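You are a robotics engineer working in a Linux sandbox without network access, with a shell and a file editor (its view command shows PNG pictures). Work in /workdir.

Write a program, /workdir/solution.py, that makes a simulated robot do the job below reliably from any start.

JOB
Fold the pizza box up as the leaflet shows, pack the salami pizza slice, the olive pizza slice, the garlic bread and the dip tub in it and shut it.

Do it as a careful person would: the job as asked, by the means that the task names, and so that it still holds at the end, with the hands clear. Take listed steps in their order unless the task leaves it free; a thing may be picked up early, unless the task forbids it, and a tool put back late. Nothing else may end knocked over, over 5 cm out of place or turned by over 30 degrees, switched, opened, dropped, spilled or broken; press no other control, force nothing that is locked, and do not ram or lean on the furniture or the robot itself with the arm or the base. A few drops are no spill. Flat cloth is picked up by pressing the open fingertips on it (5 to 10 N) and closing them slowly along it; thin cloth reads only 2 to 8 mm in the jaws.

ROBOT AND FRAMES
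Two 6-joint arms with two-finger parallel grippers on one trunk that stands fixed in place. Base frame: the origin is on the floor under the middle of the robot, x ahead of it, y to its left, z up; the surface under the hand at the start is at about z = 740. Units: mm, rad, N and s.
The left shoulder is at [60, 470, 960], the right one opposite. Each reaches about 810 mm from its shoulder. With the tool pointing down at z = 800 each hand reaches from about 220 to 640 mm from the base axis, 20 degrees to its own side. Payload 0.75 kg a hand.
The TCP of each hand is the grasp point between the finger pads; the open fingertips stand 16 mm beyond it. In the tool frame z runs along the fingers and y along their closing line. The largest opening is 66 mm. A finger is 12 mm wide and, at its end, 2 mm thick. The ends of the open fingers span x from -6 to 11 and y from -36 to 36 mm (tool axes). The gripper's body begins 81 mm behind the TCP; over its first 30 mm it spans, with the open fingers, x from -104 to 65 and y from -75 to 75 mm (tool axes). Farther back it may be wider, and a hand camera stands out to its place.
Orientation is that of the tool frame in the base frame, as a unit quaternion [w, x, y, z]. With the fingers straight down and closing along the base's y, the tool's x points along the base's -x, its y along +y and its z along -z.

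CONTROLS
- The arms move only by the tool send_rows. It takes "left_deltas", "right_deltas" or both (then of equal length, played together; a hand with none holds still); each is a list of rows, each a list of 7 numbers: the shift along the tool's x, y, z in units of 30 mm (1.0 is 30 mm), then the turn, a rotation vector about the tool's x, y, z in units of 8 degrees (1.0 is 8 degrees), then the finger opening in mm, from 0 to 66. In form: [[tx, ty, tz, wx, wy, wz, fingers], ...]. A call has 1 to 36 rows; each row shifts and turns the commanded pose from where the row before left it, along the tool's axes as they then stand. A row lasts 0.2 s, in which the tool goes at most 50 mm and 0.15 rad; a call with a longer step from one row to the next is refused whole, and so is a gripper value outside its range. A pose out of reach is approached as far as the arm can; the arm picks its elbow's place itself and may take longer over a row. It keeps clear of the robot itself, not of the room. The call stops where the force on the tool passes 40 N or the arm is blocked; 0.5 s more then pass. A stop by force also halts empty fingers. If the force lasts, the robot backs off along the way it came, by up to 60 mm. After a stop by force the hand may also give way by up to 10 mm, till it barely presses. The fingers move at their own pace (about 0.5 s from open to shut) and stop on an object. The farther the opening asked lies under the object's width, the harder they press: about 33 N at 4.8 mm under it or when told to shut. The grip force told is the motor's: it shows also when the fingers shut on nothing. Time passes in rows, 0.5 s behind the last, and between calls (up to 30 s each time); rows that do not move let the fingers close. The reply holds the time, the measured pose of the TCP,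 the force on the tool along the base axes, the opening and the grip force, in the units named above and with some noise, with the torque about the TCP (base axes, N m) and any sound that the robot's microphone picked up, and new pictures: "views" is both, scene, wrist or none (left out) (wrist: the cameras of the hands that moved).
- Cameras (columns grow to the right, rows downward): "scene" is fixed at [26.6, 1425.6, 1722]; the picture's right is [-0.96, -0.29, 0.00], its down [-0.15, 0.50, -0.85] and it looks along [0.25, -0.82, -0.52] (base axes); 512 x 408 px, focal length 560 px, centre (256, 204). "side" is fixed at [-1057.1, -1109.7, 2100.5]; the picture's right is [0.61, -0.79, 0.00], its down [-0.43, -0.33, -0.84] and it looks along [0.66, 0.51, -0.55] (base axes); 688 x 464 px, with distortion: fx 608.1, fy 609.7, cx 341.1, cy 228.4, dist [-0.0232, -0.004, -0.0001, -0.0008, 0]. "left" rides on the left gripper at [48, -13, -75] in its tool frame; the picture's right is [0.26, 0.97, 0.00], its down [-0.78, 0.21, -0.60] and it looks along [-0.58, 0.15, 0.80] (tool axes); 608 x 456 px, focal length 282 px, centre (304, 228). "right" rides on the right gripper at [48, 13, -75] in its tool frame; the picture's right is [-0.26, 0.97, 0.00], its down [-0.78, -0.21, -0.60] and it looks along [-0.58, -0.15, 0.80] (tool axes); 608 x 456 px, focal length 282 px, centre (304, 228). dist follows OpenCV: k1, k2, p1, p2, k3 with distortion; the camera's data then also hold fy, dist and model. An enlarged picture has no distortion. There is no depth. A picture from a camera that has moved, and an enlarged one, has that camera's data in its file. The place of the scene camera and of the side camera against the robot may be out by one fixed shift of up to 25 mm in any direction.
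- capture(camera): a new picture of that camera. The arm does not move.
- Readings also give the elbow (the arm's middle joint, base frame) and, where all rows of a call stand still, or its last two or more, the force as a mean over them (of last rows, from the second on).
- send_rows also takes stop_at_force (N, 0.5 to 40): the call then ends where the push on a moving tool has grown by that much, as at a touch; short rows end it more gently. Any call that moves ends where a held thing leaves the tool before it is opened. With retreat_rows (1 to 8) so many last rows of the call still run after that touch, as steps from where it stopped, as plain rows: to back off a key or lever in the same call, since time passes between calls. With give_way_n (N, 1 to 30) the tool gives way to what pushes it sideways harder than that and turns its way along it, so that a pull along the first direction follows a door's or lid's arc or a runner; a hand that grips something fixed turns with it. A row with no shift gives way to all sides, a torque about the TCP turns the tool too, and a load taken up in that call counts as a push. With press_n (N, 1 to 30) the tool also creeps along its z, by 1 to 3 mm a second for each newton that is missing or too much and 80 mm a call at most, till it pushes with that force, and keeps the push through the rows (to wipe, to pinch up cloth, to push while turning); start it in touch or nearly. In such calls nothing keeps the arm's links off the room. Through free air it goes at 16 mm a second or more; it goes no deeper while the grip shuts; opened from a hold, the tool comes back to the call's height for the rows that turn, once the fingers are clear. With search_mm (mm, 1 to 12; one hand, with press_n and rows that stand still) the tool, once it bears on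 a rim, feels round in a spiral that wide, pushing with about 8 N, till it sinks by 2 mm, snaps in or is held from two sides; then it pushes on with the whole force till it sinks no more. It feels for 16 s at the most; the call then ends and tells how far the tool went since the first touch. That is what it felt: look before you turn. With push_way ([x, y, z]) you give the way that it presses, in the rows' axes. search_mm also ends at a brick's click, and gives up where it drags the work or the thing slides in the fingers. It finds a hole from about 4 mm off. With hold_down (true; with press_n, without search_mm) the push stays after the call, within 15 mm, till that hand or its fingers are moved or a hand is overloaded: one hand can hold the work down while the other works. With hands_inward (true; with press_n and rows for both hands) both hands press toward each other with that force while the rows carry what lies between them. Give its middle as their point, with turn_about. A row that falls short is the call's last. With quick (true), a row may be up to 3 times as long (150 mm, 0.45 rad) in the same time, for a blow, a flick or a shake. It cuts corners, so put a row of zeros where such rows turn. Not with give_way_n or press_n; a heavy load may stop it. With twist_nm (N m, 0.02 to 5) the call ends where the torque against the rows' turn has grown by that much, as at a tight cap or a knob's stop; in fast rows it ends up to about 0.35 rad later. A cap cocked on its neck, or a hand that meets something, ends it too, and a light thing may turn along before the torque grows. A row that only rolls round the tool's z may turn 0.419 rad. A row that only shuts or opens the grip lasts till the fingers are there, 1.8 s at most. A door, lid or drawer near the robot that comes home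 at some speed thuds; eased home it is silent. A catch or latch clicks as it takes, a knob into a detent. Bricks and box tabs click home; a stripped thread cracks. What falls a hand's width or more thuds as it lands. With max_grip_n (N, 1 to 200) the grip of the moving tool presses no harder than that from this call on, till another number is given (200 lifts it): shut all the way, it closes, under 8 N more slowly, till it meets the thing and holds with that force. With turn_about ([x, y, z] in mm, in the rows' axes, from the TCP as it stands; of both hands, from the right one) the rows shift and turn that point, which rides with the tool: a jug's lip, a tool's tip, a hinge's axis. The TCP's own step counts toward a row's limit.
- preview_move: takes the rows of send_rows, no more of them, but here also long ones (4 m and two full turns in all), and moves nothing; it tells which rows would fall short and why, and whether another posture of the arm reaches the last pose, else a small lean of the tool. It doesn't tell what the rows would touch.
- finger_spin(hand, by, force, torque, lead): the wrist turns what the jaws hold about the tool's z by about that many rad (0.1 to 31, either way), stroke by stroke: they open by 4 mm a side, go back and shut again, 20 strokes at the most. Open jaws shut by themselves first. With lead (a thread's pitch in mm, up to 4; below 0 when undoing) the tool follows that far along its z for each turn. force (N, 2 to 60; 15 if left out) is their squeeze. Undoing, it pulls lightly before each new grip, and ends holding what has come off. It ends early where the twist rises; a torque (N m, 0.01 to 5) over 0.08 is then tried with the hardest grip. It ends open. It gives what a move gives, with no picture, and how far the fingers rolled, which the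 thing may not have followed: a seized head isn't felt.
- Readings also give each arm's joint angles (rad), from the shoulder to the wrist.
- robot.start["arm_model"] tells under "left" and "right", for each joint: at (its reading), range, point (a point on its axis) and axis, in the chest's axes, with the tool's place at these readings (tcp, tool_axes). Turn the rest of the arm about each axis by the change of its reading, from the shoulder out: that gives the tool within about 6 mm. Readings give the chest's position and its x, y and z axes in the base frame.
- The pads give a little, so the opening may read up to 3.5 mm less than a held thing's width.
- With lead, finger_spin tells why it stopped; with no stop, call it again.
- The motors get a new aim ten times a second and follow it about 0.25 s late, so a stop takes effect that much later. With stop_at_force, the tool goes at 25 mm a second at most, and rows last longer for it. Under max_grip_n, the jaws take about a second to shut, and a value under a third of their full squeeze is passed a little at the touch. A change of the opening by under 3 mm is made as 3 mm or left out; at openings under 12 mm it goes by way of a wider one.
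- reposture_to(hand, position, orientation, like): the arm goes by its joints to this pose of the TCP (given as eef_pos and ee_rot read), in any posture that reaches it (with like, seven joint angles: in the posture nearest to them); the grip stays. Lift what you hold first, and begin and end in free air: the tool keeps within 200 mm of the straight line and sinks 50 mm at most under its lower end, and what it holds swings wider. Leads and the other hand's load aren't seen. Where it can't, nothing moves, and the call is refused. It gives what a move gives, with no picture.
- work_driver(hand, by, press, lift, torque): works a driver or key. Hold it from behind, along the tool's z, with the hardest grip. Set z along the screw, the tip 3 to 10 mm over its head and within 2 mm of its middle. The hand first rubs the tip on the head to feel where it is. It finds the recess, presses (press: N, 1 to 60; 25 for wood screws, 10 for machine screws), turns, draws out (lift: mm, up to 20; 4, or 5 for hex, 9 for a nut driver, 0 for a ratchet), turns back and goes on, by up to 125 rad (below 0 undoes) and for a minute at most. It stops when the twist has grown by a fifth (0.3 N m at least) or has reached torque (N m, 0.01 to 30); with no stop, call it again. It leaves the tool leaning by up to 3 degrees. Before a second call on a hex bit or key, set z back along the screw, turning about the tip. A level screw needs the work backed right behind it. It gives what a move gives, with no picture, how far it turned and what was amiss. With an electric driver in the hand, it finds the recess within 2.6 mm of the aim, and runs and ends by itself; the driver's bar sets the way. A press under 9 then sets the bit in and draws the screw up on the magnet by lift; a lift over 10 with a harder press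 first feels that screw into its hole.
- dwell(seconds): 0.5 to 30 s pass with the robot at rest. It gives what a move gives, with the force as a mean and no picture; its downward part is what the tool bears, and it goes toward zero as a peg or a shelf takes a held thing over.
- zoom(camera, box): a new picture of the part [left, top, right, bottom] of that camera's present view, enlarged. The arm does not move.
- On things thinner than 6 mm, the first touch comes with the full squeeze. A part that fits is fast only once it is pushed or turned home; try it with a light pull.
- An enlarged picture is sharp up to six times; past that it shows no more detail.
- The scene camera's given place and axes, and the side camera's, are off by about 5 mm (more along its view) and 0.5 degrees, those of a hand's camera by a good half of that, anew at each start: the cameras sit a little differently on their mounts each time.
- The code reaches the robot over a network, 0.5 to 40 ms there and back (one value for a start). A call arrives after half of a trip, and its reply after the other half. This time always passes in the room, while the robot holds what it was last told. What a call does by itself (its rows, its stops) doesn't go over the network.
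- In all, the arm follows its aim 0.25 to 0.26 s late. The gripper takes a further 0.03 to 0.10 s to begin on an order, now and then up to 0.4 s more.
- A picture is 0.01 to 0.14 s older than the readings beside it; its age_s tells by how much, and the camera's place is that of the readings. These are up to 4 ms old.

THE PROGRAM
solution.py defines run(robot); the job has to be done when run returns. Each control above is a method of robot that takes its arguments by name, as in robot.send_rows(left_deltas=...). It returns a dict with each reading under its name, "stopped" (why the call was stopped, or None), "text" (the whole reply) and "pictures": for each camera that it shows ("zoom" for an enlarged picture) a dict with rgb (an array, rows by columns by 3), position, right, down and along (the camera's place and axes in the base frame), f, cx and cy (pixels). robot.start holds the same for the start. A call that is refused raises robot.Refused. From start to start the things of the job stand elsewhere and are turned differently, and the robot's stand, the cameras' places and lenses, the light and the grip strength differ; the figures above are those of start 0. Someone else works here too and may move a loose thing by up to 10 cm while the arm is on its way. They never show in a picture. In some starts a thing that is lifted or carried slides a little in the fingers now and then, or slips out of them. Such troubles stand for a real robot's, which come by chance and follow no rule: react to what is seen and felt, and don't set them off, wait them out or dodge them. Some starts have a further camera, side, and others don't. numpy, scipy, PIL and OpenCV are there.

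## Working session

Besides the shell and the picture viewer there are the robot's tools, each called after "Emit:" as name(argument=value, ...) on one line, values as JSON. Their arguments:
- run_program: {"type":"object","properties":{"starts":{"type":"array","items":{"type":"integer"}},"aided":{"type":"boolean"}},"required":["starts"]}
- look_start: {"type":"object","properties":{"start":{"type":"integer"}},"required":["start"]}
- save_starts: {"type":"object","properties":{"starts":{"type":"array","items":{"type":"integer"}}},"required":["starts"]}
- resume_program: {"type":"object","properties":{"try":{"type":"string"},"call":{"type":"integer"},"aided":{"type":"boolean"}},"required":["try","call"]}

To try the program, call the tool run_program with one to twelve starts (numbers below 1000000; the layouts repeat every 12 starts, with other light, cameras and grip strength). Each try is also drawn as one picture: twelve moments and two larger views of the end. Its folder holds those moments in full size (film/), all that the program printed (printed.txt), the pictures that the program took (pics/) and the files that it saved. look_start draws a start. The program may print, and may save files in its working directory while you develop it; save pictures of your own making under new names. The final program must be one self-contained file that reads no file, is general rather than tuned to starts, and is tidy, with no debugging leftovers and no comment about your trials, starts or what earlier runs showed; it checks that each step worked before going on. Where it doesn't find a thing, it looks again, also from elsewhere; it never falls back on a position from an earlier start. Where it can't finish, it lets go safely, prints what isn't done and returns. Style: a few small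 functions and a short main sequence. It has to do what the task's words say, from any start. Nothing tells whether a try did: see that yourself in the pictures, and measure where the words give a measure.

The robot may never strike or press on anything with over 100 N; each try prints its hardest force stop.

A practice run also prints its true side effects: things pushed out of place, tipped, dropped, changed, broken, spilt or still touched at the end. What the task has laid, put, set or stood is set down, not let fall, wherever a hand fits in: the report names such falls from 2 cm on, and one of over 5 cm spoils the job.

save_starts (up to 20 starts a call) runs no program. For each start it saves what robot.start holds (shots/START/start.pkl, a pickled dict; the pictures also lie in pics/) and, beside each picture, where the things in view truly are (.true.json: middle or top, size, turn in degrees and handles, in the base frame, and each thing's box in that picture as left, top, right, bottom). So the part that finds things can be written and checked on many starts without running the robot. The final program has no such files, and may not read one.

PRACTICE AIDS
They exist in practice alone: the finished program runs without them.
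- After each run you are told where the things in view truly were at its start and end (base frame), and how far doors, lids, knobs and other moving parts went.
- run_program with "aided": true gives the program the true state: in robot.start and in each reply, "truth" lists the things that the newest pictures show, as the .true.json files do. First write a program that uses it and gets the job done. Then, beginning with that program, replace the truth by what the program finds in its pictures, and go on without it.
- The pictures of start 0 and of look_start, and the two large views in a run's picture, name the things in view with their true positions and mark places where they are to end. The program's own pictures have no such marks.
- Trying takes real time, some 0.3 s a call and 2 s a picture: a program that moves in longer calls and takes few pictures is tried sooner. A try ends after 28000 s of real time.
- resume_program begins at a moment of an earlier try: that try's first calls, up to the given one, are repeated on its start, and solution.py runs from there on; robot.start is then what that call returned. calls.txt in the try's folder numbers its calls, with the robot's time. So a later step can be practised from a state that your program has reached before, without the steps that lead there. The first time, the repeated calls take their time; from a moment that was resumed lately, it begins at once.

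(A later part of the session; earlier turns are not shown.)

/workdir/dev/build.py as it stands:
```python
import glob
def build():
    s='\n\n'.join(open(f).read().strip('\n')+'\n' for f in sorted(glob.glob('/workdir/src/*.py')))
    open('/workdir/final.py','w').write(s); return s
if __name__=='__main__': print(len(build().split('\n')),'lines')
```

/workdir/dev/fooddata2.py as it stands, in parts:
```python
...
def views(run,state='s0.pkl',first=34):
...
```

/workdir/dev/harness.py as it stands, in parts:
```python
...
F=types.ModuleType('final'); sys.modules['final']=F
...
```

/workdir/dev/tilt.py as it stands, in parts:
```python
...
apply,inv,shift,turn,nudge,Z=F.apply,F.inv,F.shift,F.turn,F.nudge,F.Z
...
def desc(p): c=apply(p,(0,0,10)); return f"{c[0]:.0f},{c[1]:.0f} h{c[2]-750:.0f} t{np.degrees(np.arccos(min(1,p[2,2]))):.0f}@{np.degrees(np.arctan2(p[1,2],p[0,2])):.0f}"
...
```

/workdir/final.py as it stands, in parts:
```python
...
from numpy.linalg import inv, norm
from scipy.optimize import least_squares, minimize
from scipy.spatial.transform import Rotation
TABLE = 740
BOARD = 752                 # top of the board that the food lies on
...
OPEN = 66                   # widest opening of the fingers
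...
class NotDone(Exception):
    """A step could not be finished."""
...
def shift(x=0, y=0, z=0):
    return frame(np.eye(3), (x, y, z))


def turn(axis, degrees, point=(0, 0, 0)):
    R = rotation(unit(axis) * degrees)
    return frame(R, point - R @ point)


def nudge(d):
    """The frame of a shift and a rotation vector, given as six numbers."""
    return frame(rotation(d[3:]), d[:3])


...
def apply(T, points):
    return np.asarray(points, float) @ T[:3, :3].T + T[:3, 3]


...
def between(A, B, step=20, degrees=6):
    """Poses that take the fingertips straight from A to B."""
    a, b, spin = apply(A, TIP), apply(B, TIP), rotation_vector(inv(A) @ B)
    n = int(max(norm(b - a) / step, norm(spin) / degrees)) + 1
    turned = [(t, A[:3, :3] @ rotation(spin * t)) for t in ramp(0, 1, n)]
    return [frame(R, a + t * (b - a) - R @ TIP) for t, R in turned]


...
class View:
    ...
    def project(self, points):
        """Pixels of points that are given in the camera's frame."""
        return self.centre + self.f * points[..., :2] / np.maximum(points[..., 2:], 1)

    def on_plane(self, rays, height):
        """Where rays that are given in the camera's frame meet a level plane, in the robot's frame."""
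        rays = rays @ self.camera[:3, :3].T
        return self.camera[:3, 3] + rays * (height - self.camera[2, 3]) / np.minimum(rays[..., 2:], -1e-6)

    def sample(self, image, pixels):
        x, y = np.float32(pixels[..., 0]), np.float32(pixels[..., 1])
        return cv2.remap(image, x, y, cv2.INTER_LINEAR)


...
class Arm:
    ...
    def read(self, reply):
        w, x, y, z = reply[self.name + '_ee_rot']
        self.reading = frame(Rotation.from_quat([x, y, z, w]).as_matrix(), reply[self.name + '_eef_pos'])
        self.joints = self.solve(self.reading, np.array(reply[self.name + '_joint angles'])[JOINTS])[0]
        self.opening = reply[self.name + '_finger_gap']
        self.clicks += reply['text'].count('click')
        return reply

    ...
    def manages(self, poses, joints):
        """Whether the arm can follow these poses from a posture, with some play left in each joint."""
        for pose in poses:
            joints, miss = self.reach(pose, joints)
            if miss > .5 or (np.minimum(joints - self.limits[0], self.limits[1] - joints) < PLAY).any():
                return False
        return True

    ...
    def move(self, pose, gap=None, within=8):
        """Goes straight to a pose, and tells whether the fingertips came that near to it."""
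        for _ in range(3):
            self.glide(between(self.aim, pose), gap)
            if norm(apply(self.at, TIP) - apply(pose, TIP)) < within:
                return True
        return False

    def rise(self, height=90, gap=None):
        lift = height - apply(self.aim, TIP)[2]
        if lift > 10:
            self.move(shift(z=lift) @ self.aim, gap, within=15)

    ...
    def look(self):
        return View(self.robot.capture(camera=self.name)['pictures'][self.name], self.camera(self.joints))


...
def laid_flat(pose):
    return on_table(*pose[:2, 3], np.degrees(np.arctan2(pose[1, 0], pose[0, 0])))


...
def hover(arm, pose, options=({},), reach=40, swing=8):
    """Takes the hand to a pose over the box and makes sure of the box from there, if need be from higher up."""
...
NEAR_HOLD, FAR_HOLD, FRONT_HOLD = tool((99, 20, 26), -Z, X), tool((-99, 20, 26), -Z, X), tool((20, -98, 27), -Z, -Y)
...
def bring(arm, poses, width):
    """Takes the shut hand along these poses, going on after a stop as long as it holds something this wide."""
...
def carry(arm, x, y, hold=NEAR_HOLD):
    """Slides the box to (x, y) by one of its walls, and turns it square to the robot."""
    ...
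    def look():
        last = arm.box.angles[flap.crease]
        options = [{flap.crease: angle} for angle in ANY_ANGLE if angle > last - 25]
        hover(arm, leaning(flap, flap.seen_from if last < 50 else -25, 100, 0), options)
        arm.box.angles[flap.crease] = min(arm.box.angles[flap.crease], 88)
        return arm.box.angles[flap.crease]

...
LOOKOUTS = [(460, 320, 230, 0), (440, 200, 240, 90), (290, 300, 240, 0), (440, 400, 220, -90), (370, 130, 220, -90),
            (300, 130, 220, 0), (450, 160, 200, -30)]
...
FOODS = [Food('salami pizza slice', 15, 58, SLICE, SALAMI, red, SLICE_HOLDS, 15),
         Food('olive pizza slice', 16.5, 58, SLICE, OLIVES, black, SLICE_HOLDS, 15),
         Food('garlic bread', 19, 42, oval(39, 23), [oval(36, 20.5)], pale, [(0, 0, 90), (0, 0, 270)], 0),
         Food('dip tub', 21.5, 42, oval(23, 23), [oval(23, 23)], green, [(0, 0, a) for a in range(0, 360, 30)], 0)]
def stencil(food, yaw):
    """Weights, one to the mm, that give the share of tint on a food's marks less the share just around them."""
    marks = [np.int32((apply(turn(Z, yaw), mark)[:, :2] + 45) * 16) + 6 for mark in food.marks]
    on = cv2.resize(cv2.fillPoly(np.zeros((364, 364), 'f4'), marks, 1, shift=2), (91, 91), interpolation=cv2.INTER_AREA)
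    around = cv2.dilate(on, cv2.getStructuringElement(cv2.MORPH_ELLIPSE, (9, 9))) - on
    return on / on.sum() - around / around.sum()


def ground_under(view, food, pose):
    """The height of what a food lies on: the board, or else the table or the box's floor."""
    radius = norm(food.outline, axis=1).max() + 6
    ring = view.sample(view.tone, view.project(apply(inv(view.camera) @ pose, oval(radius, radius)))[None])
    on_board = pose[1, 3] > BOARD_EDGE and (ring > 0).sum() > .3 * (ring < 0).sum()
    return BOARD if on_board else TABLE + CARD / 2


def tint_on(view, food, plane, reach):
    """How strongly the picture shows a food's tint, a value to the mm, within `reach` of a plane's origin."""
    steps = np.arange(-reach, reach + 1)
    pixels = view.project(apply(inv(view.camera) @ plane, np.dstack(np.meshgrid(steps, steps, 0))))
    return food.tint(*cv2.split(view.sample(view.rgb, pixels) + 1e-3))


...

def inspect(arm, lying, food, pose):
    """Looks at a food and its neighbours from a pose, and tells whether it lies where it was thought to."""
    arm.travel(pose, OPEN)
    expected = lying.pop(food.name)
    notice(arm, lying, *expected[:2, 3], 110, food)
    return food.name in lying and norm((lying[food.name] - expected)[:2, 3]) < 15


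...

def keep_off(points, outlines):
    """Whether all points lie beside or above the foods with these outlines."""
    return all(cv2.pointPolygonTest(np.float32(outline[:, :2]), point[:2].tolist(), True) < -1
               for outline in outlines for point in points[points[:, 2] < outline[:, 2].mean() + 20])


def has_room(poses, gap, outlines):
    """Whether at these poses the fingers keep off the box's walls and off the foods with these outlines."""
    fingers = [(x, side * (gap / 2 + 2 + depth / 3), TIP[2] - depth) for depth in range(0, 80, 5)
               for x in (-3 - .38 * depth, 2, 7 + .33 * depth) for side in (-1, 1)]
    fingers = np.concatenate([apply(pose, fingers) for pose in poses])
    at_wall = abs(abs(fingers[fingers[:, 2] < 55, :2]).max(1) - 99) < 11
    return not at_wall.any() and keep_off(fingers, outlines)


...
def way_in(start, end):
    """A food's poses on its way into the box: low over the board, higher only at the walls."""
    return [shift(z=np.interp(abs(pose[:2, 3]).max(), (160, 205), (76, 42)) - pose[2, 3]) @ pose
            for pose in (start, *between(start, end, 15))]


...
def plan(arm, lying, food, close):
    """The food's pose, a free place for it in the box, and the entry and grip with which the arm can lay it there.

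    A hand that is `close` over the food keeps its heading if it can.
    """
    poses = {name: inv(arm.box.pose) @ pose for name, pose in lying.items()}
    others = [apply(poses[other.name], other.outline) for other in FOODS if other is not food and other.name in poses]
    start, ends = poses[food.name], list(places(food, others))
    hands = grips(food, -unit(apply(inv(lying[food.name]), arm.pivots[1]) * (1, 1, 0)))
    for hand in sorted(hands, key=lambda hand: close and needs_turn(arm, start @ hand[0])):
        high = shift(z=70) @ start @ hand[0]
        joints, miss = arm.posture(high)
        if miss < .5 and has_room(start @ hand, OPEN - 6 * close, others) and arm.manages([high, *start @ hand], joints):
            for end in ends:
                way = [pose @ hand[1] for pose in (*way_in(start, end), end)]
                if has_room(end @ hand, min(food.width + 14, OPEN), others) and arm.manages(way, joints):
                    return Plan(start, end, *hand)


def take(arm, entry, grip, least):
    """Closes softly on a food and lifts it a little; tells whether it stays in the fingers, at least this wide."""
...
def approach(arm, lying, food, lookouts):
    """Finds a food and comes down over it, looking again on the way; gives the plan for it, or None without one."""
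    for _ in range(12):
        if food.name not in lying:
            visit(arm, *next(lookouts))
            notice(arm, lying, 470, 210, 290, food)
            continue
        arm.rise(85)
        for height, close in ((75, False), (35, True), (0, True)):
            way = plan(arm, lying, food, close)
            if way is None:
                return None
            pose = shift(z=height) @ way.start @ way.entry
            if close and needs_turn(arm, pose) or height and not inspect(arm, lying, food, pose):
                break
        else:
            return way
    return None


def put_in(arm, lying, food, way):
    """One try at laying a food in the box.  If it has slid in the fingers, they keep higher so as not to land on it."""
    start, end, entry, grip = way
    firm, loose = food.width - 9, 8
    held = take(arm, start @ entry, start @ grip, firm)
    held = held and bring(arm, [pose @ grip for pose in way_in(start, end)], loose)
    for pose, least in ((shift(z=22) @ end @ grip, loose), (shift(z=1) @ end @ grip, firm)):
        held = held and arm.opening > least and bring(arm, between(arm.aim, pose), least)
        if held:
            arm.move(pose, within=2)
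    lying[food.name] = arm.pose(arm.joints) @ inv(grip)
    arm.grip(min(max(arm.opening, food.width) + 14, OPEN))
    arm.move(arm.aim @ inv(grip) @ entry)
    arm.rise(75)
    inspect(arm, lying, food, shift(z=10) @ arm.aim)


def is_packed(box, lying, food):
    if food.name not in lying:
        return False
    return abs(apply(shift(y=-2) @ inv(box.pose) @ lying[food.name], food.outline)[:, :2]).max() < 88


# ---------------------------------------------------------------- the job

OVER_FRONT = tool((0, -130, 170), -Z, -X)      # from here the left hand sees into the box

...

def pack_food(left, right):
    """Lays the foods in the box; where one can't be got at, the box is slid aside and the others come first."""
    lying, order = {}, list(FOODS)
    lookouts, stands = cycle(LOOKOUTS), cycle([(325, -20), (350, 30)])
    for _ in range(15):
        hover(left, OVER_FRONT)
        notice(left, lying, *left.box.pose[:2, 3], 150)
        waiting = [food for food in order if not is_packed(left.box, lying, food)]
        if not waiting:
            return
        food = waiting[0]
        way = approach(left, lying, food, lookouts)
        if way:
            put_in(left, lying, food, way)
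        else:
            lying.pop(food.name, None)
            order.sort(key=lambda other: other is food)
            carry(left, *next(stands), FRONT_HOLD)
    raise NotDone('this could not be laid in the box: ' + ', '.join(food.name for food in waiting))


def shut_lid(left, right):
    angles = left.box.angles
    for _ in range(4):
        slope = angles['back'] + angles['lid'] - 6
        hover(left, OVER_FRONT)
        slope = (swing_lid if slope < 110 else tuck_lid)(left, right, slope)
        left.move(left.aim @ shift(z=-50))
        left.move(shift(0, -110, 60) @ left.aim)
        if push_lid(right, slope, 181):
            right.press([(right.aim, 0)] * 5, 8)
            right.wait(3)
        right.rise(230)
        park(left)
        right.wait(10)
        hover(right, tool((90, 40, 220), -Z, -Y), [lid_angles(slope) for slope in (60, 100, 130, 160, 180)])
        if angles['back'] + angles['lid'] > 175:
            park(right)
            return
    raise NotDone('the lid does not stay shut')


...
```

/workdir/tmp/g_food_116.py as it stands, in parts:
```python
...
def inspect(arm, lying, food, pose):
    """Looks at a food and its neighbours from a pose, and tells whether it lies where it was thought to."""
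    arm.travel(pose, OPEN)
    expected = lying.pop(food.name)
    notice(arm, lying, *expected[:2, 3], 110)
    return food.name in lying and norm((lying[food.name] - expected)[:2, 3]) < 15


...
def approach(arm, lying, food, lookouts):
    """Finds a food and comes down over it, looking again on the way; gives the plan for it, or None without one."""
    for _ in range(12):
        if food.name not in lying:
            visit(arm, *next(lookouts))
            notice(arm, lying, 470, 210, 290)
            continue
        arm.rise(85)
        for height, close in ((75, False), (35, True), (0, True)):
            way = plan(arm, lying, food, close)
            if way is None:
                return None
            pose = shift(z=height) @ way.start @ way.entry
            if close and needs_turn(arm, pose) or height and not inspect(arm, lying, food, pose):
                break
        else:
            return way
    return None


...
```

```bash
cd /workdir && python3 - <<'EOF'
p='src/g_food.py'; s=open(p).read()
old=s[s.index('def tint_on'):s.index('def inspect')]
new='''def depth_in(outline, points):
    """How far each point lies within an outline, seen from above."""
    return np.array([cv2.pointPolygonTest(np.float32(outline[:, :2]), point[:2].tolist(), True) for point in points])


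def settled(food, flat, lying):
    """How a food that has fallen at this place would rest on the others: with its middle as low as they let it."""
    points = np.array(list(product(range(-42, 43, 4), repeat=2)))
    points = points[depth_in(food.outline, points) > 0]
    heights = np.zeros(len(points))
    for other in FOODS:
        if other is not food and other.name in lying and lying[other.name][2, 3] <= BOARD:
            outline = apply(inv(flat) @ lying[other.name], other.outline)
            heights[depth_in(outline, points) > 2] = outline[0, 2] + other.top + 2
    rows = np.c_[points, np.ones(len(points))]
    x_slope, y_slope, height = linprog(rows.mean(0), -rows, -heights, bounds=[(-.6, .6), (-.6, .6), (0, None)]).x
    return flat @ nudge([0, 0, height, *np.degrees(np.arctan([y_slope, -x_slope])), 0])


def match(view, food, plane, reach, yaws):
    """The best score and pose for a food that lies on a plane, within `reach` of its origin."""
    steps = np.arange(-reach - 45, reach + 46)
    pixels = view.project(apply(inv(view.camera) @ plane, np.dstack(np.meshgrid(steps, steps, food.top))))
    tint = food.tint(*cv2.split(view.sample(view.rgb, pixels) + 1e-3))
    found = [(cv2.minMaxLoc(cv2.matchTemplate(tint, stencil(food, yaw), cv2.TM_CCORR)), yaw) for yaw in yaws]
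    (_, score, _, place), yaw = max(found, key=lambda f: f[0][1])
    return score, plane @ shift(*np.subtract(place, reach)) @ turn(Z, yaw)


def spot(view, food, lying, x, y, reach):
    """The food's pose in the robot's frame if the picture shows it within `reach` of (x, y), else None."""
    _, pose = match(view, food, shift(x, y, BOARD), reach, range(0, 360, 10))
    ground = shift(z=ground_under(view, food, pose) - TABLE)
    score, pose = raised = match(view, food, ground @ laid_flat(pose), 30, range(-6, 7))
    for _ in range(3 * (score > .35)):
        raised = match(view, food, settled(food, ground @ laid_flat(raised[1]), lying), 20, range(-6, 7))
    if raised[1][2, 3] > pose[2, 3] + 4 and raised[0] > score - .05:
        score, pose = raised
    return pose if score > .55 else None


def notice(arm, lying, x, y, reach):
    """Takes a picture and notes in `lying` the pose of each food that it shows within `reach` of (x, y)."""
    view = arm.look()
    for food in FOODS:
        pose = spot(view, food, lying, x, y, reach)
        if pose is not None:
            lying[food.name] = pose


'''
s=s.replace(old,new).replace("notice(arm, lying, *expected[:2, 3], 110, food)","notice(arm, lying, *expected[:2, 3], 110)").replace("notice(arm, lying, 470, 210, 290, food)","notice(arm, lying, 470, 210, 290)")
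old=s[s.index('def keep_off'):s.index('def has_room')]
new='''def keep_off(points, outlines):
    """Whether all points lie beside or above the foods with these outlines."""
    return all((depth_in(outline, points[points[:, 2] < outline[:, 2].mean() + 20]) < -1).all() for outline in outlines)


'''
s=s.replace(old,new)
s=s.replace('''        if miss < .5 and has_room(start @ hand, OPEN - 6 * close, others) and arm.manages([high, *start @ hand], joints):
''','''        fits = miss < .5 and has_room(start @ hand, OPEN - 6 * close, others)
        if fits and arm.manages([high, *start @ hand], joints):
''')
old=s[s.index('def put_in'):s.index('def is_packed')]
new='''def put_in(arm, lying, food, way):
    """One try at laying a food in the box; tells whether it was set down there and not lost on the way.

    If it has slid in the fingers, they keep higher so as not to land on it.
    """
    def lower(height, least):
        pose = shift(z=height) @ end @ grip
        if arm.opening > least and bring(arm, between(arm.aim, pose), least):
            arm.move(pose, within=2)
        return arm.opening > least

    start, end, entry, grip = way
    firm, loose = food.width - 9, 8
    held = take(arm, start @ entry, start @ grip, firm)
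    held = held and bring(arm, [pose @ grip for pose in way_in(start, end)], loose) and lower(22, loose)
    if held:
        lower(1, firm)
    lying[food.name] = arm.pose(arm.joints) @ inv(grip)
    arm.grip(min(max(arm.opening, food.width) + 14, OPEN))
    arm.move(arm.aim @ inv(grip) @ entry)
    arm.rise(75)
    inspect(arm, lying, food, shift(z=10) @ arm.aim)
    return held


'''
s=s.replace(old,new); open(p,'w').write(s)
p='src/a_core.py'; s=open(p).read(); s=s.replace('least_squares, minimize','least_squares, linprog'); open(p,'w').write(s)
p='src/h_steps.py'; s=open(p).read()
old=s[s.index('def pack_food'):s.index('def shut_lid')]
new='''def pack_food(left, right):
    """Lays the foods in the box; where one can't be got at, the box is slid aside and the others come first.

    One that slips out of the fingers into the box is taken up again and set down, as long as it has tries left.
    """
    lying, order, tries = {}, list(FOODS), {food.name: 4 for food in FOODS}
    lookouts, stands = cycle(LOOKOUTS), cycle([(325, -20), (350, 30)])
    for _ in range(18):
        hover(left, OVER_FRONT)
        notice(left, lying, *left.box.pose[:2, 3], 150)
        waiting = [food for food in order if tries[food.name] > 0 or not is_packed(left.box, lying, food)]
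        if not waiting:
            return
        food = waiting[0]
        tries[food.name] -= 1
        way = approach(left, lying, food, lookouts)
        if not way:
            lying.pop(food.name, None)
            order.sort(key=lambda other: other is food)
            carry(left, *next(stands), FRONT_HOLD)
        elif put_in(left, lying, food, way):
            tries[food.name] = 0
    raise NotDone('this could not be laid in the box: ' + ', '.join(food.name for food in waiting))


'''
s=s.replace(old,new); open(p,'w').write(s)
EOF
python3 dev/build.py; awk 'length>120' final.py; cat dev/tilt.py
```

```text
1378 lines
import sys; sys.path.insert(0,'/workdir/dev')
from fooddata2 import *
from scipy.optimize import minimize
apply,inv,shift,turn,nudge,Z=F.apply,F.inv,F.shift,F.turn,F.nudge,F.Z
PATCH=np.dstack([*np.meshgrid(*[np.arange(-45,46)]*2),np.zeros((91,91))])
def refine(view,food,flat):
    weights=F.stencil(food,0); top=flat@shift(z=food.top); ray=F.unit(view.camera[:3,3]-top[:3,3])
    def pose(d): return shift(*ray*d[2]*4)@top@nudge(np.r_[d[:2],0,d[3:]*(8,8,3)])
    def score(d):
        px=view.project(apply(inv(view.camera)@pose(d),PATCH))
        return (food.tint(*cv2.split(view.sample(view.rgb,px)+1e-3))*weights).sum()
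    res=[]
    for d in ((0,0,2,2,0,0),(0,0,2,-2,0,0),(0,0,2,0,2,0),(0,0,2,0,-2,0)):
        d=np.array(d,float)
        r=minimize(lambda d:-score(d),d,method='Nelder-Mead',options=dict(initial_simplex=np.r_[[d],d+np.eye(6)*1.5],xatol=.1,fatol=.002))
        res.append((-r.fun,pose(r.x)@shift(z=-food.top),r.nfev))
    return score(np.zeros(6)),sorted(res,key=lambda r:-r[0])
def desc(p): c=apply(p,(0,0,10)); return f"{c[0]:.0f},{c[1]:.0f} h{c[2]-750:.0f} t{np.degrees(np.arccos(min(1,p[2,2]))):.0f}@{np.degrees(np.arctan2(p[1,2],p[0,2])):.0f}"
if __name__=='__main__':
  for run in sys.argv[2:]:
    seen=set(); n=0
    for k,v,tool,things in views(run,first=30):
        if tool[2,3]>900: continue
        for food in F.FOODS:
            F.spot.score=0; c=v.on_plane(np.array([0,-.35,1.]),765)
            p=F.spot(v,food,*c[:2],90,[]) if True else None
            if p is None: continue
            key=(food.name,*np.round(p[:2,3]/6),round(tool[2,3]/20))
            if key in seen: continue
            seen.add(key); t=time.time(); s0,res=refine(v,food,p); n+=1
            print(run[-3:],k,food.name[:3],f"d{F.norm(v.camera[:3,3]-p[:3,3]):.0f} {100*s0:.0f} [{desc(p)}] ->",' | '.join(f'{100*s:.0f} {desc(q)}' for s,q,_ in res[:2]))
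        if n>int(sys.argv[1]): break
```

```bash
cd /workdir && python3 - <<'EOF'
p='src/g_food.py'; s=open(p).read()
old=s[s.index("        if arm.opening > least and bring(arm, between(arm.aim, pose), least):"):s.index("    start, end, entry, grip = way")]
new='''        there = arm.opening > least and bring(arm, between(arm.aim, pose), least)
        if there:
            arm.move(pose, within=2)
        return there

'''
s=s.replace(old,new); open(p,'w').write(s)
EOF
python3 dev/build.py; cat dev/fooddata2.py; cat > dev/tilt3.py <<'EOF'
import sys; sys.path.insert(0,'/workdir/dev')
from tilt import *
import time
for run in sys.argv[2:]:
    lying={}; n=0; last=None; t=time.time(); print('\n'+run[-3:],end=': ')
    for k,v,tool,things in views(run,first=30):
        c=v.on_plane(np.array([0,-.35,1.]),765); near=tool[2,3]<900
        args=(*c[:2],110) if near else (470,210,290)
        for food in F.FOODS:
            p=F.spot(v,food,lying,*args)
            if p is not None:
                lying[food.name]=p
                if p[2,3]>753 or (food is F.FOODS[0] and near and run[:3]=='124'): print(f"{food.name[0]}{100*F.spot.score:.0f} {desc(p)}",end='; ')
        n+=1
        if n>=int(sys.argv[1]): break
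    print(f'{(time.time()-t)/n:.1f}s/pic')
EOF
(timeout 100 python3 dev/tilt3.py 16 124_start112 124_start114 124_start115 > tmp/a.txt 2>&1 & timeout 100 python3 dev/tilt3.py 16 124_start118 124_start120 > tmp/b.txt 2>&1; wait); cat tmp/a.txt tmp/b.txt
```

```text
1379 lines
"""views of the left camera from earlier runs, with calibrated cameras"""
import sys,glob,json,os; sys.path.insert(0,'/workdir/dev')
from harness import *
import cv2
def views(run,state='s0.pkl',first=34):
    d=f'/workdir/runs/{run}'
    left,right,B,ang,E,things,n=pickle.load(open(f'{d}/{state}','rb'))
    r=np.array([.26,.97,0]); j0=json.load(open('/workdir/start0/pics/000_left.json'))
    p0=pickle.load(open('/workdir/shots/0/start.pkl','rb')); w,x,y,z=p0['left_ee_rot']
    mount=F.inv(F.frame(F.Rotation.from_quat([x,y,z,w]).as_matrix(),p0['left_eef_pos']))@F.camera_frame(p0['pictures']['left'])
    for f in sorted(glob.glob(d+'/pics/*left.json'),key=lambda f:int(os.path.basename(f).split('_')[0])):
        k=int(os.path.basename(f).split('_')[0])
        if k<first: continue
        j=json.load(open(f)); T=F.camera_frame(j)@F.inv(mount)
        x,y,_=T[:3,3]-left.pivots[1]; wa=np.arctan2(y,x)*left.axes[0,2]
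        q=min((left.solve(T,np.array([wa,.3,1.4,0,1.3,ro])) for ro in (0,-2,2)),key=lambda f:f[1]+.1*abs(f[0][3]))[0]
        j['rgb']=cv2.imread(f[:-4]+'png')[...,::-1]
        yield k,F.View(j,left.camera(q)),left.pose(q),things
def top(v,x,y,z,half,s,im=None):
    g=np.arange(-half,half,1/s); P=np.dstack([*np.meshgrid(x+g,y-g),np.full((len(g),len(g)),z)])
    return v.sample(v.rgb if im is None else im,v.project(F.apply(F.inv(v.camera),P)))

118: s87 602,345 h12 t0@0; s88 601,345 h12 t0@0; s91 499,342 h30 t0@0; s75 498,339 h30 t0@0; s85 501,341 h30 t0@0; s76 497,338 h30 t0@0; s85 501,341 h30 t0@0; s75 497,339 h30 t0@0; 1.9s/pic

120: s88 587,379 h12 t0@0; s88 585,379 h12 t0@0; s75 514,328 h30 t0@0; s83 514,332 h30 t0@0; s89 513,330 h30 t0@0; s75 510,328 h30 t0@0; s86 513,330 h30 t0@0; s87 514,332 h30 t0@0; 1.7s/pic
```

```bash
cd /workdir && export OMP_NUM_THREADS=1 OPENBLAS_NUM_THREADS=1; (timeout 70 python3 -u dev/tilt3.py 14 124_start114 124_start115 > tmp/a.txt 2>&1 & timeout 70 python3 -u dev/tilt3.py 22 083_start18 083_start19 > tmp/b.txt 2>&1; wait); cat tmp/a.txt tmp/b.txt
```

```text
114: s89 642,242 h12 t0@0; s91 641,243 h12 t0@0; s86 568,242 h28 t20@-49; s86 570,242 h28 t20@-52; s88 569,242 h28 t20@-52; s81 300,78 h2 t0@0; 2.1s/pic

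115: s86 411,270 h12 t0@0; s88 410,270 h12 t0@0; s76 533,275 h27 t18@6; s87 539,272 h25 t16@8; s85 530,273 h28 t19@23; 2.2s/pic

t18: 2.0s/pic

t19: 
```

Emit:
run_program(starts=[112,115,118,120], aided=true)

```text
start 112: the program ran to its end; ended at 354 s after 195 calls; force stops 0; side effects: none; picture: runs/125_start112/film.png
truly, at the start (base frame, mm): pizza box middle [435.0, -149.0, 741.0], turned 158.0 degrees; salami pizza slice middle [653.0, 363.0, 762.0], turned -145.0 degrees; pizza box inside top [435.0, -150.0, 743.0], turned 158.0 degrees; olive pizza slice middle [583.0, 298.0, 762.0], turned 30.0 degrees; garlic bread middle [500.0, 257.0, 761.0], turned 128.0 degrees; dip tub middle [434.0, 215.0, 763.0], turned 122.0 degrees; pizza box right side middle [323.0, -104.0, 741.0], turned to 0.0 degrees (shut 90.0, open 0.0); pizza box right front ear middle [371.0, 14.0, 741.0], turned to -0.0 degrees (shut 90.0, open 0.0); pizza box front wall middle [482.0, -32.0, 741.0], turned to -0.0 degrees (shut 90.0, open 0.0); pizza box wall top middle [492.0, -7.0, 741.0], turned to -0.0 degrees (shut 90.0, open 0.0); pizza box inner wall middle [502.0, 18.0, 741.0], turned to 0.0 degrees (shut 90.0, open 0.0); pizza board middle [554.0, 290.0, 746.0], turned 122.0 degrees; pizza box right back ear middle [277.0, -220.0, 741.0], turned to 0.0 degrees (shut 90.0, open 0.0); pizza box back wall middle [388.0, -265.0, 741.0], turned to -0.0 degrees (shut 90.0, open 0.0); pizza box left side middle [547.0, -194.0, 741.0], turned to 0.0 degrees (shut 90.0, open 0.0); pizza box left front ear middle [595.0, -75.0, 741.0], turned to -0.0 degrees (shut 90.0, open 0.0)
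truly, at the end (base frame, mm): pizza box middle [384.0, -132.0, 741.0], turned 161.0 degrees; salami pizza slice middle [584.0, 298.0, 780.0], turned -162.0 degrees; pizza box inside top [384.0, -134.0, 743.0], turned 161.0 degrees; olive pizza slice middle [580.0, 298.0, 762.0], turned 30.0 degrees; garlic bread middle [297.0, 57.0, 751.0], turned 44.0 degrees; dip tub middle [381.0, 58.0, 754.0], turned 31.0 degrees; pizza box right front ear middle [312.0, 27.0, 742.0], turned to -0.0 degrees (shut 90.0, open 0.0); pizza box inner wall middle [443.0, 38.0, 741.0], turned to 0.0 degrees (shut 90.0, open 0.0); pizza box wall top middle [434.0, 12.0, 741.0], turned to -0.0 degrees (shut 90.0, open 0.0); pizza box front wall middle [425.0, -14.0, 741.0], turned to -0.0 degrees (shut 90.0, open 0.0); pizza box left lid wing middle [408.0, -405.0, 742.0], turned to 0.0 degrees (shut 90.0, open 0.0); pizza box lid middle [304.0, -365.0, 742.0], turned to -0.0 degrees (shut 90.0, open 0.0); pizza box lid flap middle [267.0, -475.0, 741.0], turned to 0.0 degrees (shut 90.0, open 0.0); pizza box right side middle [270.0, -93.0, 742.0], turned to 0.1 degrees (shut 90.0, open 0.0); pizza board middle [551.0, 290.0, 746.0], turned 122.0 degrees; pizza box left back ear middle [458.0, -290.0, 742.0], turned to 0.1 degrees (shut 90.0, open 0.0)
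truly, parts that move: pizza box right side turns from 90 (shut) to 0 (open) degrees: 0 at the start, 0 to 0.1 on the way, 0.1 at the end; pizza box right front ear turns from 90 (shut) to 0 (open) degrees: -0 at the start, -0 to -0 on the way, -0 at the end; pizza box front wall turns from 90 (shut) to 0 (open) degrees: -0 at the start, -0 to 0.4 on the way, -0 at the end; pizza box wall top turns from 90 (shut) to 0 (open) degrees: -0 at the start, -0 to -0 on the way, -0 at the end; pizza box inner wall turns from 90 (shut) to 0 (open) degrees: 0 at the start, 0 to 0 on the way, 0 at the end; pizza box right back ear turns from 90 (shut) to 0 (open) degrees: 0 at the start, 0 to 0.2 on the way, 0.2 at the end; pizza box back wall turns from 90 (shut) to 0 (open) degrees: -0 at the start, -0 to 0.1 on the way, 0 at the end; pizza box left side turns from 90 (shut) to 0 (open) degrees: 0 at the start, 0 to 0.1 on the way, 0.1 at the end
NOT DONE 195 enough
380s

start 115: the program ran to its end; ended at 324 s after 189 calls; force stops 0; side effects: none; picture: runs/125_start115/film.png
truly, at the start (base frame, mm): pizza box middle [350.0, -73.0, 741.0], turned 171.0 degrees; salami pizza slice middle [418.0, 274.0, 762.0], turned -13.0 degrees; pizza box inside top [350.0, -74.0, 743.0], turned 171.0 degrees; olive pizza slice middle [513.0, 265.0, 762.0], turned 162.0 degrees; garlic bread middle [598.0, 231.0, 761.0], turned -100.0 degrees; dip tub middle [673.0, 209.0, 763.0], turned -106.0 degrees; pizza box right side middle [231.0, -54.0, 741.0], turned to 0.0 degrees (shut 90.0, open 0.0); pizza box right front ear middle [250.0, 72.0, 741.0], turned to -0.0 degrees (shut 90.0, open 0.0); pizza box front wall middle [369.0, 52.0, 741.0],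 turned to -0.0 degrees (shut 90.0, open 0.0); pizza box right back ear middle [212.0, -178.0, 741.0], turned to 0.0 degrees (shut 90.0, open 0.0); pizza box back wall middle [331.0, -197.0, 741.0], turned to -0.0 degrees (shut 90.0, open 0.0); pizza box wall top middle [373.0, 79.0, 741.0], turned to -0.0 degrees (shut 90.0, open 0.0); pizza box inner wall middle [377.0, 105.0, 741.0], turned to 0.0 degrees (shut 90.0, open 0.0); pizza box left side middle [469.0, -91.0, 741.0], turned to 0.0 degrees (shut 90.0, open 0.0); pizza board middle [538.0, 249.0, 746.0], turned -106.0 degrees; pizza box left front ear middle [488.0, 35.0, 741.0], turned to -0.0 degrees (shut 90.0, open 0.0)
truly, at the end (base frame, mm): pizza box middle [375.0, -164.0, 742.0], turned 170.0 degrees; salami pizza slice middle [311.0, 82.0, 751.0], turned -123.0 degrees; pizza box inside top [374.0, -166.0, 743.0], turned 170.0 degrees; olive pizza slice middle [389.0, 85.0, 750.0], turned -137.0 degrees; garlic bread middle [316.0, -6.0, 752.0], turned 46.0 degrees; dip tub middle [397.0, -6.0, 754.0], turned -135.0 degrees; pizza box inner wall middle [407.0, 13.0, 742.0], turned to 0.0 degrees (shut 90.0, open 0.0); pizza box wall top middle [402.0, -14.0, 741.0], turned to 0.0 degrees (shut 90.0, open 0.0); pizza box right front ear middle [279.0, -17.0, 742.0], turned to -0.0 degrees (shut 90.0, open 0.0); pizza board middle [537.0, 249.0, 746.0], turned -106.0 degrees; pizza box front wall middle [397.0, -41.0, 742.0], turned to -0.0 degrees (shut 90.0, open 0.0); pizza box lid middle [330.0, -407.0, 741.0], turned to -0.0 degrees (shut 90.0, open 0.0); pizza box left lid wing middle [438.0, -430.0, 742.0], turned to 0.0 degrees (shut 90.0, open 0.0); pizza box lid flap middle [309.0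, -521.0, 742.0], turned to 0.0 degrees (shut 90.0, open 0.0); pizza box back wall middle [352.0, -288.0, 741.0], turned to 0.0 degrees (shut 90.0, open 0.0); pizza box right lid wing middle [220.0, -390.0, 742.0], turned to 0.0 degrees (shut 90.0, open 0.0)
truly, parts that move: pizza box right side turns from 90 (shut) to 0 (open) degrees: 0 at the start, 0 to 0.3 on the way, 0.3 at the end; pizza box right front ear turns from 90 (shut) to 0 (open) degrees: -0 at the start, -0 to 0.3 on the way, -0 at the end; pizza box front wall turns from 90 (shut) to 0 (open) degrees: -0 at the start, -0 to 0.2 on the way, -0 at the end; pizza box right back ear turns from 90 (shut) to 0 (open) degrees: 0 at the start, 0 to 0.3 on the way, 0.3 at the end; pizza box back wall turns from 90 (shut) to 0 (open) degrees: -0 at the start, -0 to -0 on the way, 0 at the end; pizza box wall top turns from 90 (shut) to 0 (open) degrees: -0 at the start, -0 to -0 on the way, 0 at the end; pizza box inner wall turns from 90 (shut) to 0 (open) degrees: 0 at the start, 0 to 0 on the way, 0 at the end; pizza box left side turns from 90 (shut) to 0 (open) degrees: 0 at the start, 0 to 0.3 on the way, 0.3 at the end
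DONE
316s

start 118: the program ran to its end; ended at 379 s after 246 calls; force stops 0; side effects: none; picture: runs/125_start118/film.png
truly, at the start (base frame, mm): pizza box middle [358.0, -57.0, 741.0], turned -162.0 degrees; salami pizza slice middle [601.0, 338.0, 762.0], turned -172.0 degrees; pizza box inside top [358.0, -59.0, 743.0], turned -162.0 degrees; olive pizza slice middle [509.0, 312.0, 762.0], turned 3.0 degrees; garlic bread middle [417.0, 313.0, 761.0], turned 101.0 degrees; dip tub middle [339.0, 307.0, 763.0], turned 95.0 degrees; pizza box front wall middle [318.0, 62.0, 741.0], turned to -0.0 degrees (shut 90.0, open 0.0); pizza box wall top middle [309.0, 88.0, 741.0], turned to 0.0 degrees (shut 90.0, open 0.0); pizza box left side middle [472.0, -19.0, 741.0], turned to 0.0 degrees (shut 90.0, open 0.0); pizza box inner wall middle [301.0, 113.0, 741.0], turned to 0.0 degrees (shut 90.0, open 0.0); pizza box left front ear middle [432.0, 102.0, 741.0], turned to -0.0 degrees (shut 90.0, open 0.0); pizza box right side middle [243.0, -96.0, 741.0], turned to 0.0 degrees (shut 90.0, open 0.0); pizza box right front ear middle [203.0, 25.0, 741.0], turned to -0.0 degrees (shut 90.0, open 0.0); pizza box back wall middle [398.0, -177.0, 741.0], turned to -0.0 degrees (shut 90.0, open 0.0); pizza board middle [479.0, 319.0, 746.0], turned 95.0 degrees; pizza box left back ear middle [512.0, -138.0, 741.0], turned to 0.0 degrees (shut 90.0, open 0.0)
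truly, at the end (base frame, mm): pizza box middle [329.0, -149.0, 742.0], turned -180.0 degrees; salami pizza slice middle [291.0, 74.0, 752.0], turned -135.0 degrees; pizza box inside top [329.0, -151.0, 743.0], turned -180.0 degrees; olive pizza slice middle [377.0, 74.0, 752.0], turned -138.0 degrees; garlic bread middle [304.0, -15.0, 752.0], turned -137.0 degrees; dip tub middle [383.0, -18.0, 754.0], turned 161.0 degrees; pizza box inner wall middle [328.0, 31.0, 741.0], turned to 0.0 degrees (shut 90.0, open 0.0); pizza box wall top middle [328.0, 4.0, 742.0], turned to -0.0 degrees (shut 90.0, open 0.0); pizza box front wall middle [329.0, -24.0, 741.0], turned to 0.0 degrees (shut 90.0, open 0.0); pizza box left front ear middle [449.0, -21.0, 742.0], turned to 0.2 degrees (shut 90.0, open 0.0); pizza board middle [478.0, 319.0, 746.0], turned 95.0 degrees; pizza box lid middle [330.0, -396.0, 741.0], turned to 0.0 degrees (shut 90.0, open 0.0); pizza box right front ear middle [208.0, -22.0, 742.0], turned to 0.1 degrees (shut 90.0, open 0.0); pizza box left lid wing middle [441.0, -398.0, 742.0], turned to 0.6 degrees (shut 90.0, open 0.0); pizza box lid flap middle [330.0, -512.0, 742.0], turned to 0.3 degrees (shut 90.0, open 0.0); pizza box right lid wing middle [219.0, -399.0, 742.0], turned to 0.2 degrees (shut 90.0, open 0.0)
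truly, parts that move: pizza box front wall turns from 90 (shut) to 0 (open) degrees: -0 at the start, -0 to 0.1 on the way, 0 at the end; pizza box wall top turns from 90 (shut) to 0 (open) degrees: 0 at the start, 0 to 0 on the way, -0 at the end; pizza box left side turns from 90 (shut) to 0 (open) degrees: 0 at the start, 0 to 0.2 on the way, 0.2 at the end; pizza box inner wall turns from 90 (shut) to 0 (open) degrees: 0 at the start, 0 to 0 on the way, 0 at the end; pizza box left front ear turns from 90 (shut) to 0 (open) degrees: -0 at the start, -0 to 0.2 on the way, 0.2 at the end; pizza box right side turns from 90 (shut) to 0 (open) degrees: 0 at the start, 0 to 0.2 on the way, 0.2 at the end; pizza box right front ear turns from 90 (shut) to 0 (open) degrees: -0 at the start, -0 to 0.1 on the way, 0.1 at the end; pizza box back wall turns from 90 (shut) to 0 (open) degrees: -0 at the start, -0.2 to 0.1 on the way, -0 at the end
DONE
376s

start 120: the program ran to its end; ended at 400 s after 232 calls; force stops 0; side effects: none; picture: runs/125_start120/film.png
truly, at the start (base frame, mm): pizza box middle [426.0, -43.0, 741.0], turned -160.0 degrees; salami pizza slice middle [577.0, 375.0, 762.0], turned -150.0 degrees; pizza box inside top [427.0, -45.0, 743.0], turned -160.0 degrees; olive pizza slice middle [501.0, 317.0, 762.0], turned 25.0 degrees; garlic bread middle [415.0, 284.0, 761.0], turned 123.0 degrees; dip tub middle [346.0, 249.0, 763.0], turned 117.0 degrees; pizza box right side middle [313.0, -85.0, 741.0], turned to 0.0 degrees (shut 90.0, open 0.0); pizza board middle [472.0, 312.0, 746.0], turned 117.0 degrees; pizza box right front ear middle [269.0, 35.0, 741.0], turned to -0.0 degrees (shut 90.0, open 0.0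); pizza box front wall middle [383.0, 75.0, 741.0], turned to -0.0 degrees (shut 90.0, open 0.0); pizza box wall top middle [373.0, 100.0, 741.0], turned to 0.0 degrees (shut 90.0, open 0.0); pizza box right back ear middle [357.0, -203.0, 741.0], turned to 0.0 degrees (shut 90.0, open 0.0); pizza box inner wall middle [364.0, 126.0, 741.0], turned to 0.0 degrees (shut 90.0, open 0.0); pizza box back wall middle [470.0, -162.0, 741.0], turned to -0.0 degrees (shut 90.0, open 0.0); pizza box left side middle [540.0, -2.0, 741.0], turned to 0.0 degrees (shut 90.0, open 0.0); pizza box left front ear middle [495.0, 118.0, 741.0], turned to -0.0 degrees (shut 90.0, open 0.0)
truly, at the end (base frame, mm): pizza box middle [352.0, -149.0, 742.0], turned 178.0 degrees; salami pizza slice middle [507.0, 330.0, 781.0], turned -166.0 degrees; pizza box inside top [351.0, -151.0, 743.0], turned 178.0 degrees; olive pizza slice middle [501.0, 317.0, 762.0], turned 25.0 degrees; garlic bread middle [297.0, 65.0, 751.0], turned 45.0 degrees; dip tub middle [378.0, 65.0, 752.0], turned 30.0 degrees; pizza box inner wall middle [358.0, 31.0, 742.0], turned to -0.0 degrees (shut 90.0, open 0.0); pizza box wall top middle [357.0, 4.0, 742.0], turned to -0.0 degrees (shut 90.0, open 0.0); pizza box front wall middle [356.0, -24.0, 742.0], turned to -0.0 degrees (shut 90.0, open 0.0); pizza box right front ear middle [236.0, -18.0, 742.0], turned to -0.0 degrees (shut 90.0, open 0.0); pizza board middle [471.0, 312.0, 746.0], turned 117.0 degrees; pizza box lid middle [343.0, -396.0, 741.0], turned to -0.0 degrees (shut 90.0, open 0.0); pizza box lid flap middle [338.0, -511.0, 742.0], turned to 0.3 degrees (shut 90.0, open 0.0); pizza box left lid wing middle [453.0, -403.0, 742.0],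 turned to 0.6 degrees (shut 90.0, open 0.0); pizza box left front ear middle [477.0, -26.0, 742.0], turned to 0.2 degrees (shut 90.0, open 0.0); pizza box right lid wing middle [232.0, -395.0, 742.0], turned to 0.3 degrees (shut 90.0, open 0.0)
truly, parts that move: pizza box right side turns from 90 (shut) to 0 (open) degrees: 0 at the start, 0 to 0.2 on the way, 0.2 at the end; pizza box right front ear turns from 90 (shut) to 0 (open) degrees: -0 at the start, -0 to -0 on the way, -0 at the end; pizza box front wall turns from 90 (shut) to 0 (open) degrees: -0 at the start, -0 to 0.1 on the way, -0 at the end; pizza box wall top turns from 90 (shut) to 0 (open) degrees: 0 at the start, 0 to 0 on the way, -0 at the end; pizza box right back ear turns from 90 (shut) to 0 (open) degrees: 0 at the start, 0 to 0.2 on the way, 0.2 at the end; pizza box inner wall turns from 90 (shut) to 0 (open) degrees: 0 at the start, 0 to 0 on the way, -0 at the end; pizza box back wall turns from 90 (shut) to 0 (open) degrees: -0 at the start, -0.2 to 0.1 on the way, 0 at the end; pizza box left side turns from 90 (shut) to 0 (open) degrees: 0 at the start, 0 to 0.2 on the way, 0.2 at the end
NOT DONE 232 enough
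445s
```

```bash
cd /workdir; for s in 112 115 118 120; do echo "--- $s"; tail -n +7 runs/125_start$s/log.txt | cut -c1-520 | head -12; done
```

```text
--- 112
sal@61 l-132 p-12 r0 to(50,-48 y45) True g58/2 [88+30 -242,-282 (-240,-283,30 y19 t4)] 
DROPPED (-240,-283,30 y19 t4) (-236,-283,12 y-149 t0)
[87+30 -242,-282 (-240,-283,30 y19 t4)] [76+30 -242,-278 (-240,-283,30 y19 t4)] [82+30 -241,-281 (-240,-283,30 y19 t4)] [86+30 -241,-282 (-240,-283,30 y19 t4)] [75+30 -242,-278 (-240,-283,30 y19 t4)] [82+30 -242,-280 (-240,-283,30 y19 t4)] [86+30 -242,-281 (-240,-283,30 y19 t4)] [76+30 -242,-277 (-240,-283,30 y19 t4)] [82+30 -241,-280 (-240,-283,30 y19 t4)] [86+30 -243,-281 (-240,-283,30 y19 t4)] [76+30 -242,-277 (-240,-283,30 y19 t4)] [83+30 -241,-280 (-240,-283,30 y19 t4)] [87+30 -242,-281 (-240,-283,30 y19 t4)] 
gar@154 l-90 p0 r0 to(40,-38 y-135) True g45/5 [95+2 43,-36 (41,-35,2 y-135 t6)] [76+12 -90,-197 (-90,-197,12 y-57 t0)] [77+12 -90,-197 (-90,-197,12 y-57 t0)] 
dip@182 l120 p0 r0 to(-40,-38 y15) True g42/5 [71+2 -41,-38 (-43,-38,3 y-148 t0)] 
NOT DONE: enough

== fail @195 (337,21,179) 
--- 115
sal@53 l48 p0 r0 to(50,-48 y45) True g58/2 [77+27 -183,-246 (-184,-239,27 y153 t19)] 
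DROPPED (-184,-239,27 y153 t19) (-161,-225,12 y-19 t0)
[84+12 -188,-248 (-184,-239,27 y153 t19)] [87+28 -181,-243 (-184,-239,27 y153 t19)] [84+28 -181,-243 (-184,-239,27 y153 t19)] [86+29 -180,-243 (-184,-239,27 y153 t19)] 
sal@85 l132 p0 r0 to(45,-52 y60) True g59/3 [89+2 41,-47 (44,-47,1 y56 t4)] [83+12 -158,-224 (-159,-223,12 y-21 t0)] [83+12 -158,-223 (-159,-223,12 y-21 t0)] MISS@105 -1,3,-1 f16,-10,-4 
oli@113 l-132 p0 r0 to(-30,-48 y45) True g58/3 [79+2 -35,-48 (-34,-47,0 y42 t0)] [93+12 -245,-192 (-246,-190,12 y79 t0)] [92+12 -246,-192 (-246,-190,12 y79 t0)] 
gar@146 l-90 p0 r0 to(40,42 y45) True g45/6 [94+2 40,40 (40,42,3 y-135 t0)] [78+12 -320,-169 (-320,-167,12 y73 t0)] [76+12 -320,-169 (-320,-167,12 y73 t0)] MISS@169 -2,2,5 f-22,11,3 
dip@177 l-150 p-24 r0 to(-40,42 y15) True g42/6 [73+2 -42,43 (-41,44,3 y44 t0)] 
--- 118
sal@88 l-132 p0 r0 to(50,-48 y45) True g60/2 [76+30 -159,-307 (-150,-313,32 y30 t6)] 
DROPPED (-150,-313,32 y30 t6) (-158,-290,12 y-176 t0)
[85+30 -158,-314 (-150,-313,32 y30 t6)] [90+30 -158,-310 (-150,-313,32 y30 t6)] [76+30 -157,-307 (-150,-313,32 y30 t6)] [86+30 -157,-310 (-150,-313,32 y30 t6)] [90+30 -157,-310 (-150,-313,32 y30 t6)] [76+30 -157,-306 (-150,-313,32 y30 t6)] [87+30 -157,-310 (-150,-313,32 y30 t6)] [89+30 -157,-310 (-150,-313,32 y30 t6)] [76+30 -158,-307 (-150,-313,32 y30 t6)] [87+30 -157,-310 (-150,-313,32 y30 t6)] [90+30 -158,-310 (-150,-313,32 y30 t6)] [76+30 -157,-307 (-150,-313,32 y30 t6)] [86+30 -157,-310 (-150,-313,32 y30 t6)] 
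sal@142 l-132 p0 r0 to(50,-48 y45) True g59/2 [89+2 50,-49 (54,-46,2 y46 t4)] [86+12 -162,-293 (-157,-290,12 y-176 t0)] [85+12 -161,-292 (-157,-290,12 y-176 t0)] 
oli@173 l48 p0 r0 to(-30,-48 y45) True g60/2 [83+2 -33,-48 (-32,-48,2 y43 t4)] [92+12 -69,-292 (-65,-289,12 y-78 t0)] [90+12 -68,-290 (-65,-289,12 y-78 t0)] 
gar@202 l-90 p0 r0 to(40,42 y45) True g45/6 [93+2 37,40 (39,42,3 y44 t0)] [79+12 10,-283 (12,-280,12 y-84 t0)] [79+12 10,-282 (12,-280,12 y-84 t0)] 
dip@231 l0 p0 r0 to(-40,42 y-45) True g43/5 [74+2 -42,41 (-40,44,3 y-18 t0)] 
--- 120
sal@97 l-132 p0 r0 to(50,-48 y45) True g58/3 [75+30 -170,-298 (-169,-302,31 y14 t5)] 
DROPPED (-169,-302,31 y14 t5) (-163,-289,12 y-155 t0)
[82+30 -171,-303 (-169,-302,31 y14 t5)] [87+30 -171,-302 (-169,-302,31 y14 t5)] [75+30 -171,-297 (-169,-302,31 y14 t5)] [84+30 -171,-302 (-169,-302,31 y14 t5)] [87+30 -171,-302 (-169,-302,31 y14 t5)] [76+30 -171,-298 (-169,-302,31 y14 t5)] [85+30 -171,-303 (-169,-302,31 y14 t5)] [87+30 -171,-302 (-169,-302,31 y14 t5)] [75+30 -170,-298 (-169,-302,31 y14 t5)] [84+30 -170,-303 (-169,-302,31 y14 t5)] [87+30 -172,-302 (-169,-302,31 y14 t5)] [75+30 -170,-298 (-169,-302,31 y14 t5)] [85+30 -171,-303 (-169,-302,31 y14 t5)] 
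gar@190 l-90 p0 r0 to(40,-38 y-135) True g45/6 [94+2 40,-37 (39,-36,2 y-135 t4)] [77+12 -7,-222 (-7,-220,12 y-63 t0)] [78+12 -7,-222 (-7,-220,12 y-63 t0)] 
dip@217 l-30 p0 r0 to(-40,-38 y165) True g44/4 [77+2 -41,-39 (-42,-37,1 y-150 t6)] 
NOT DONE: enough

== fail @232 (336,29,180) 
```

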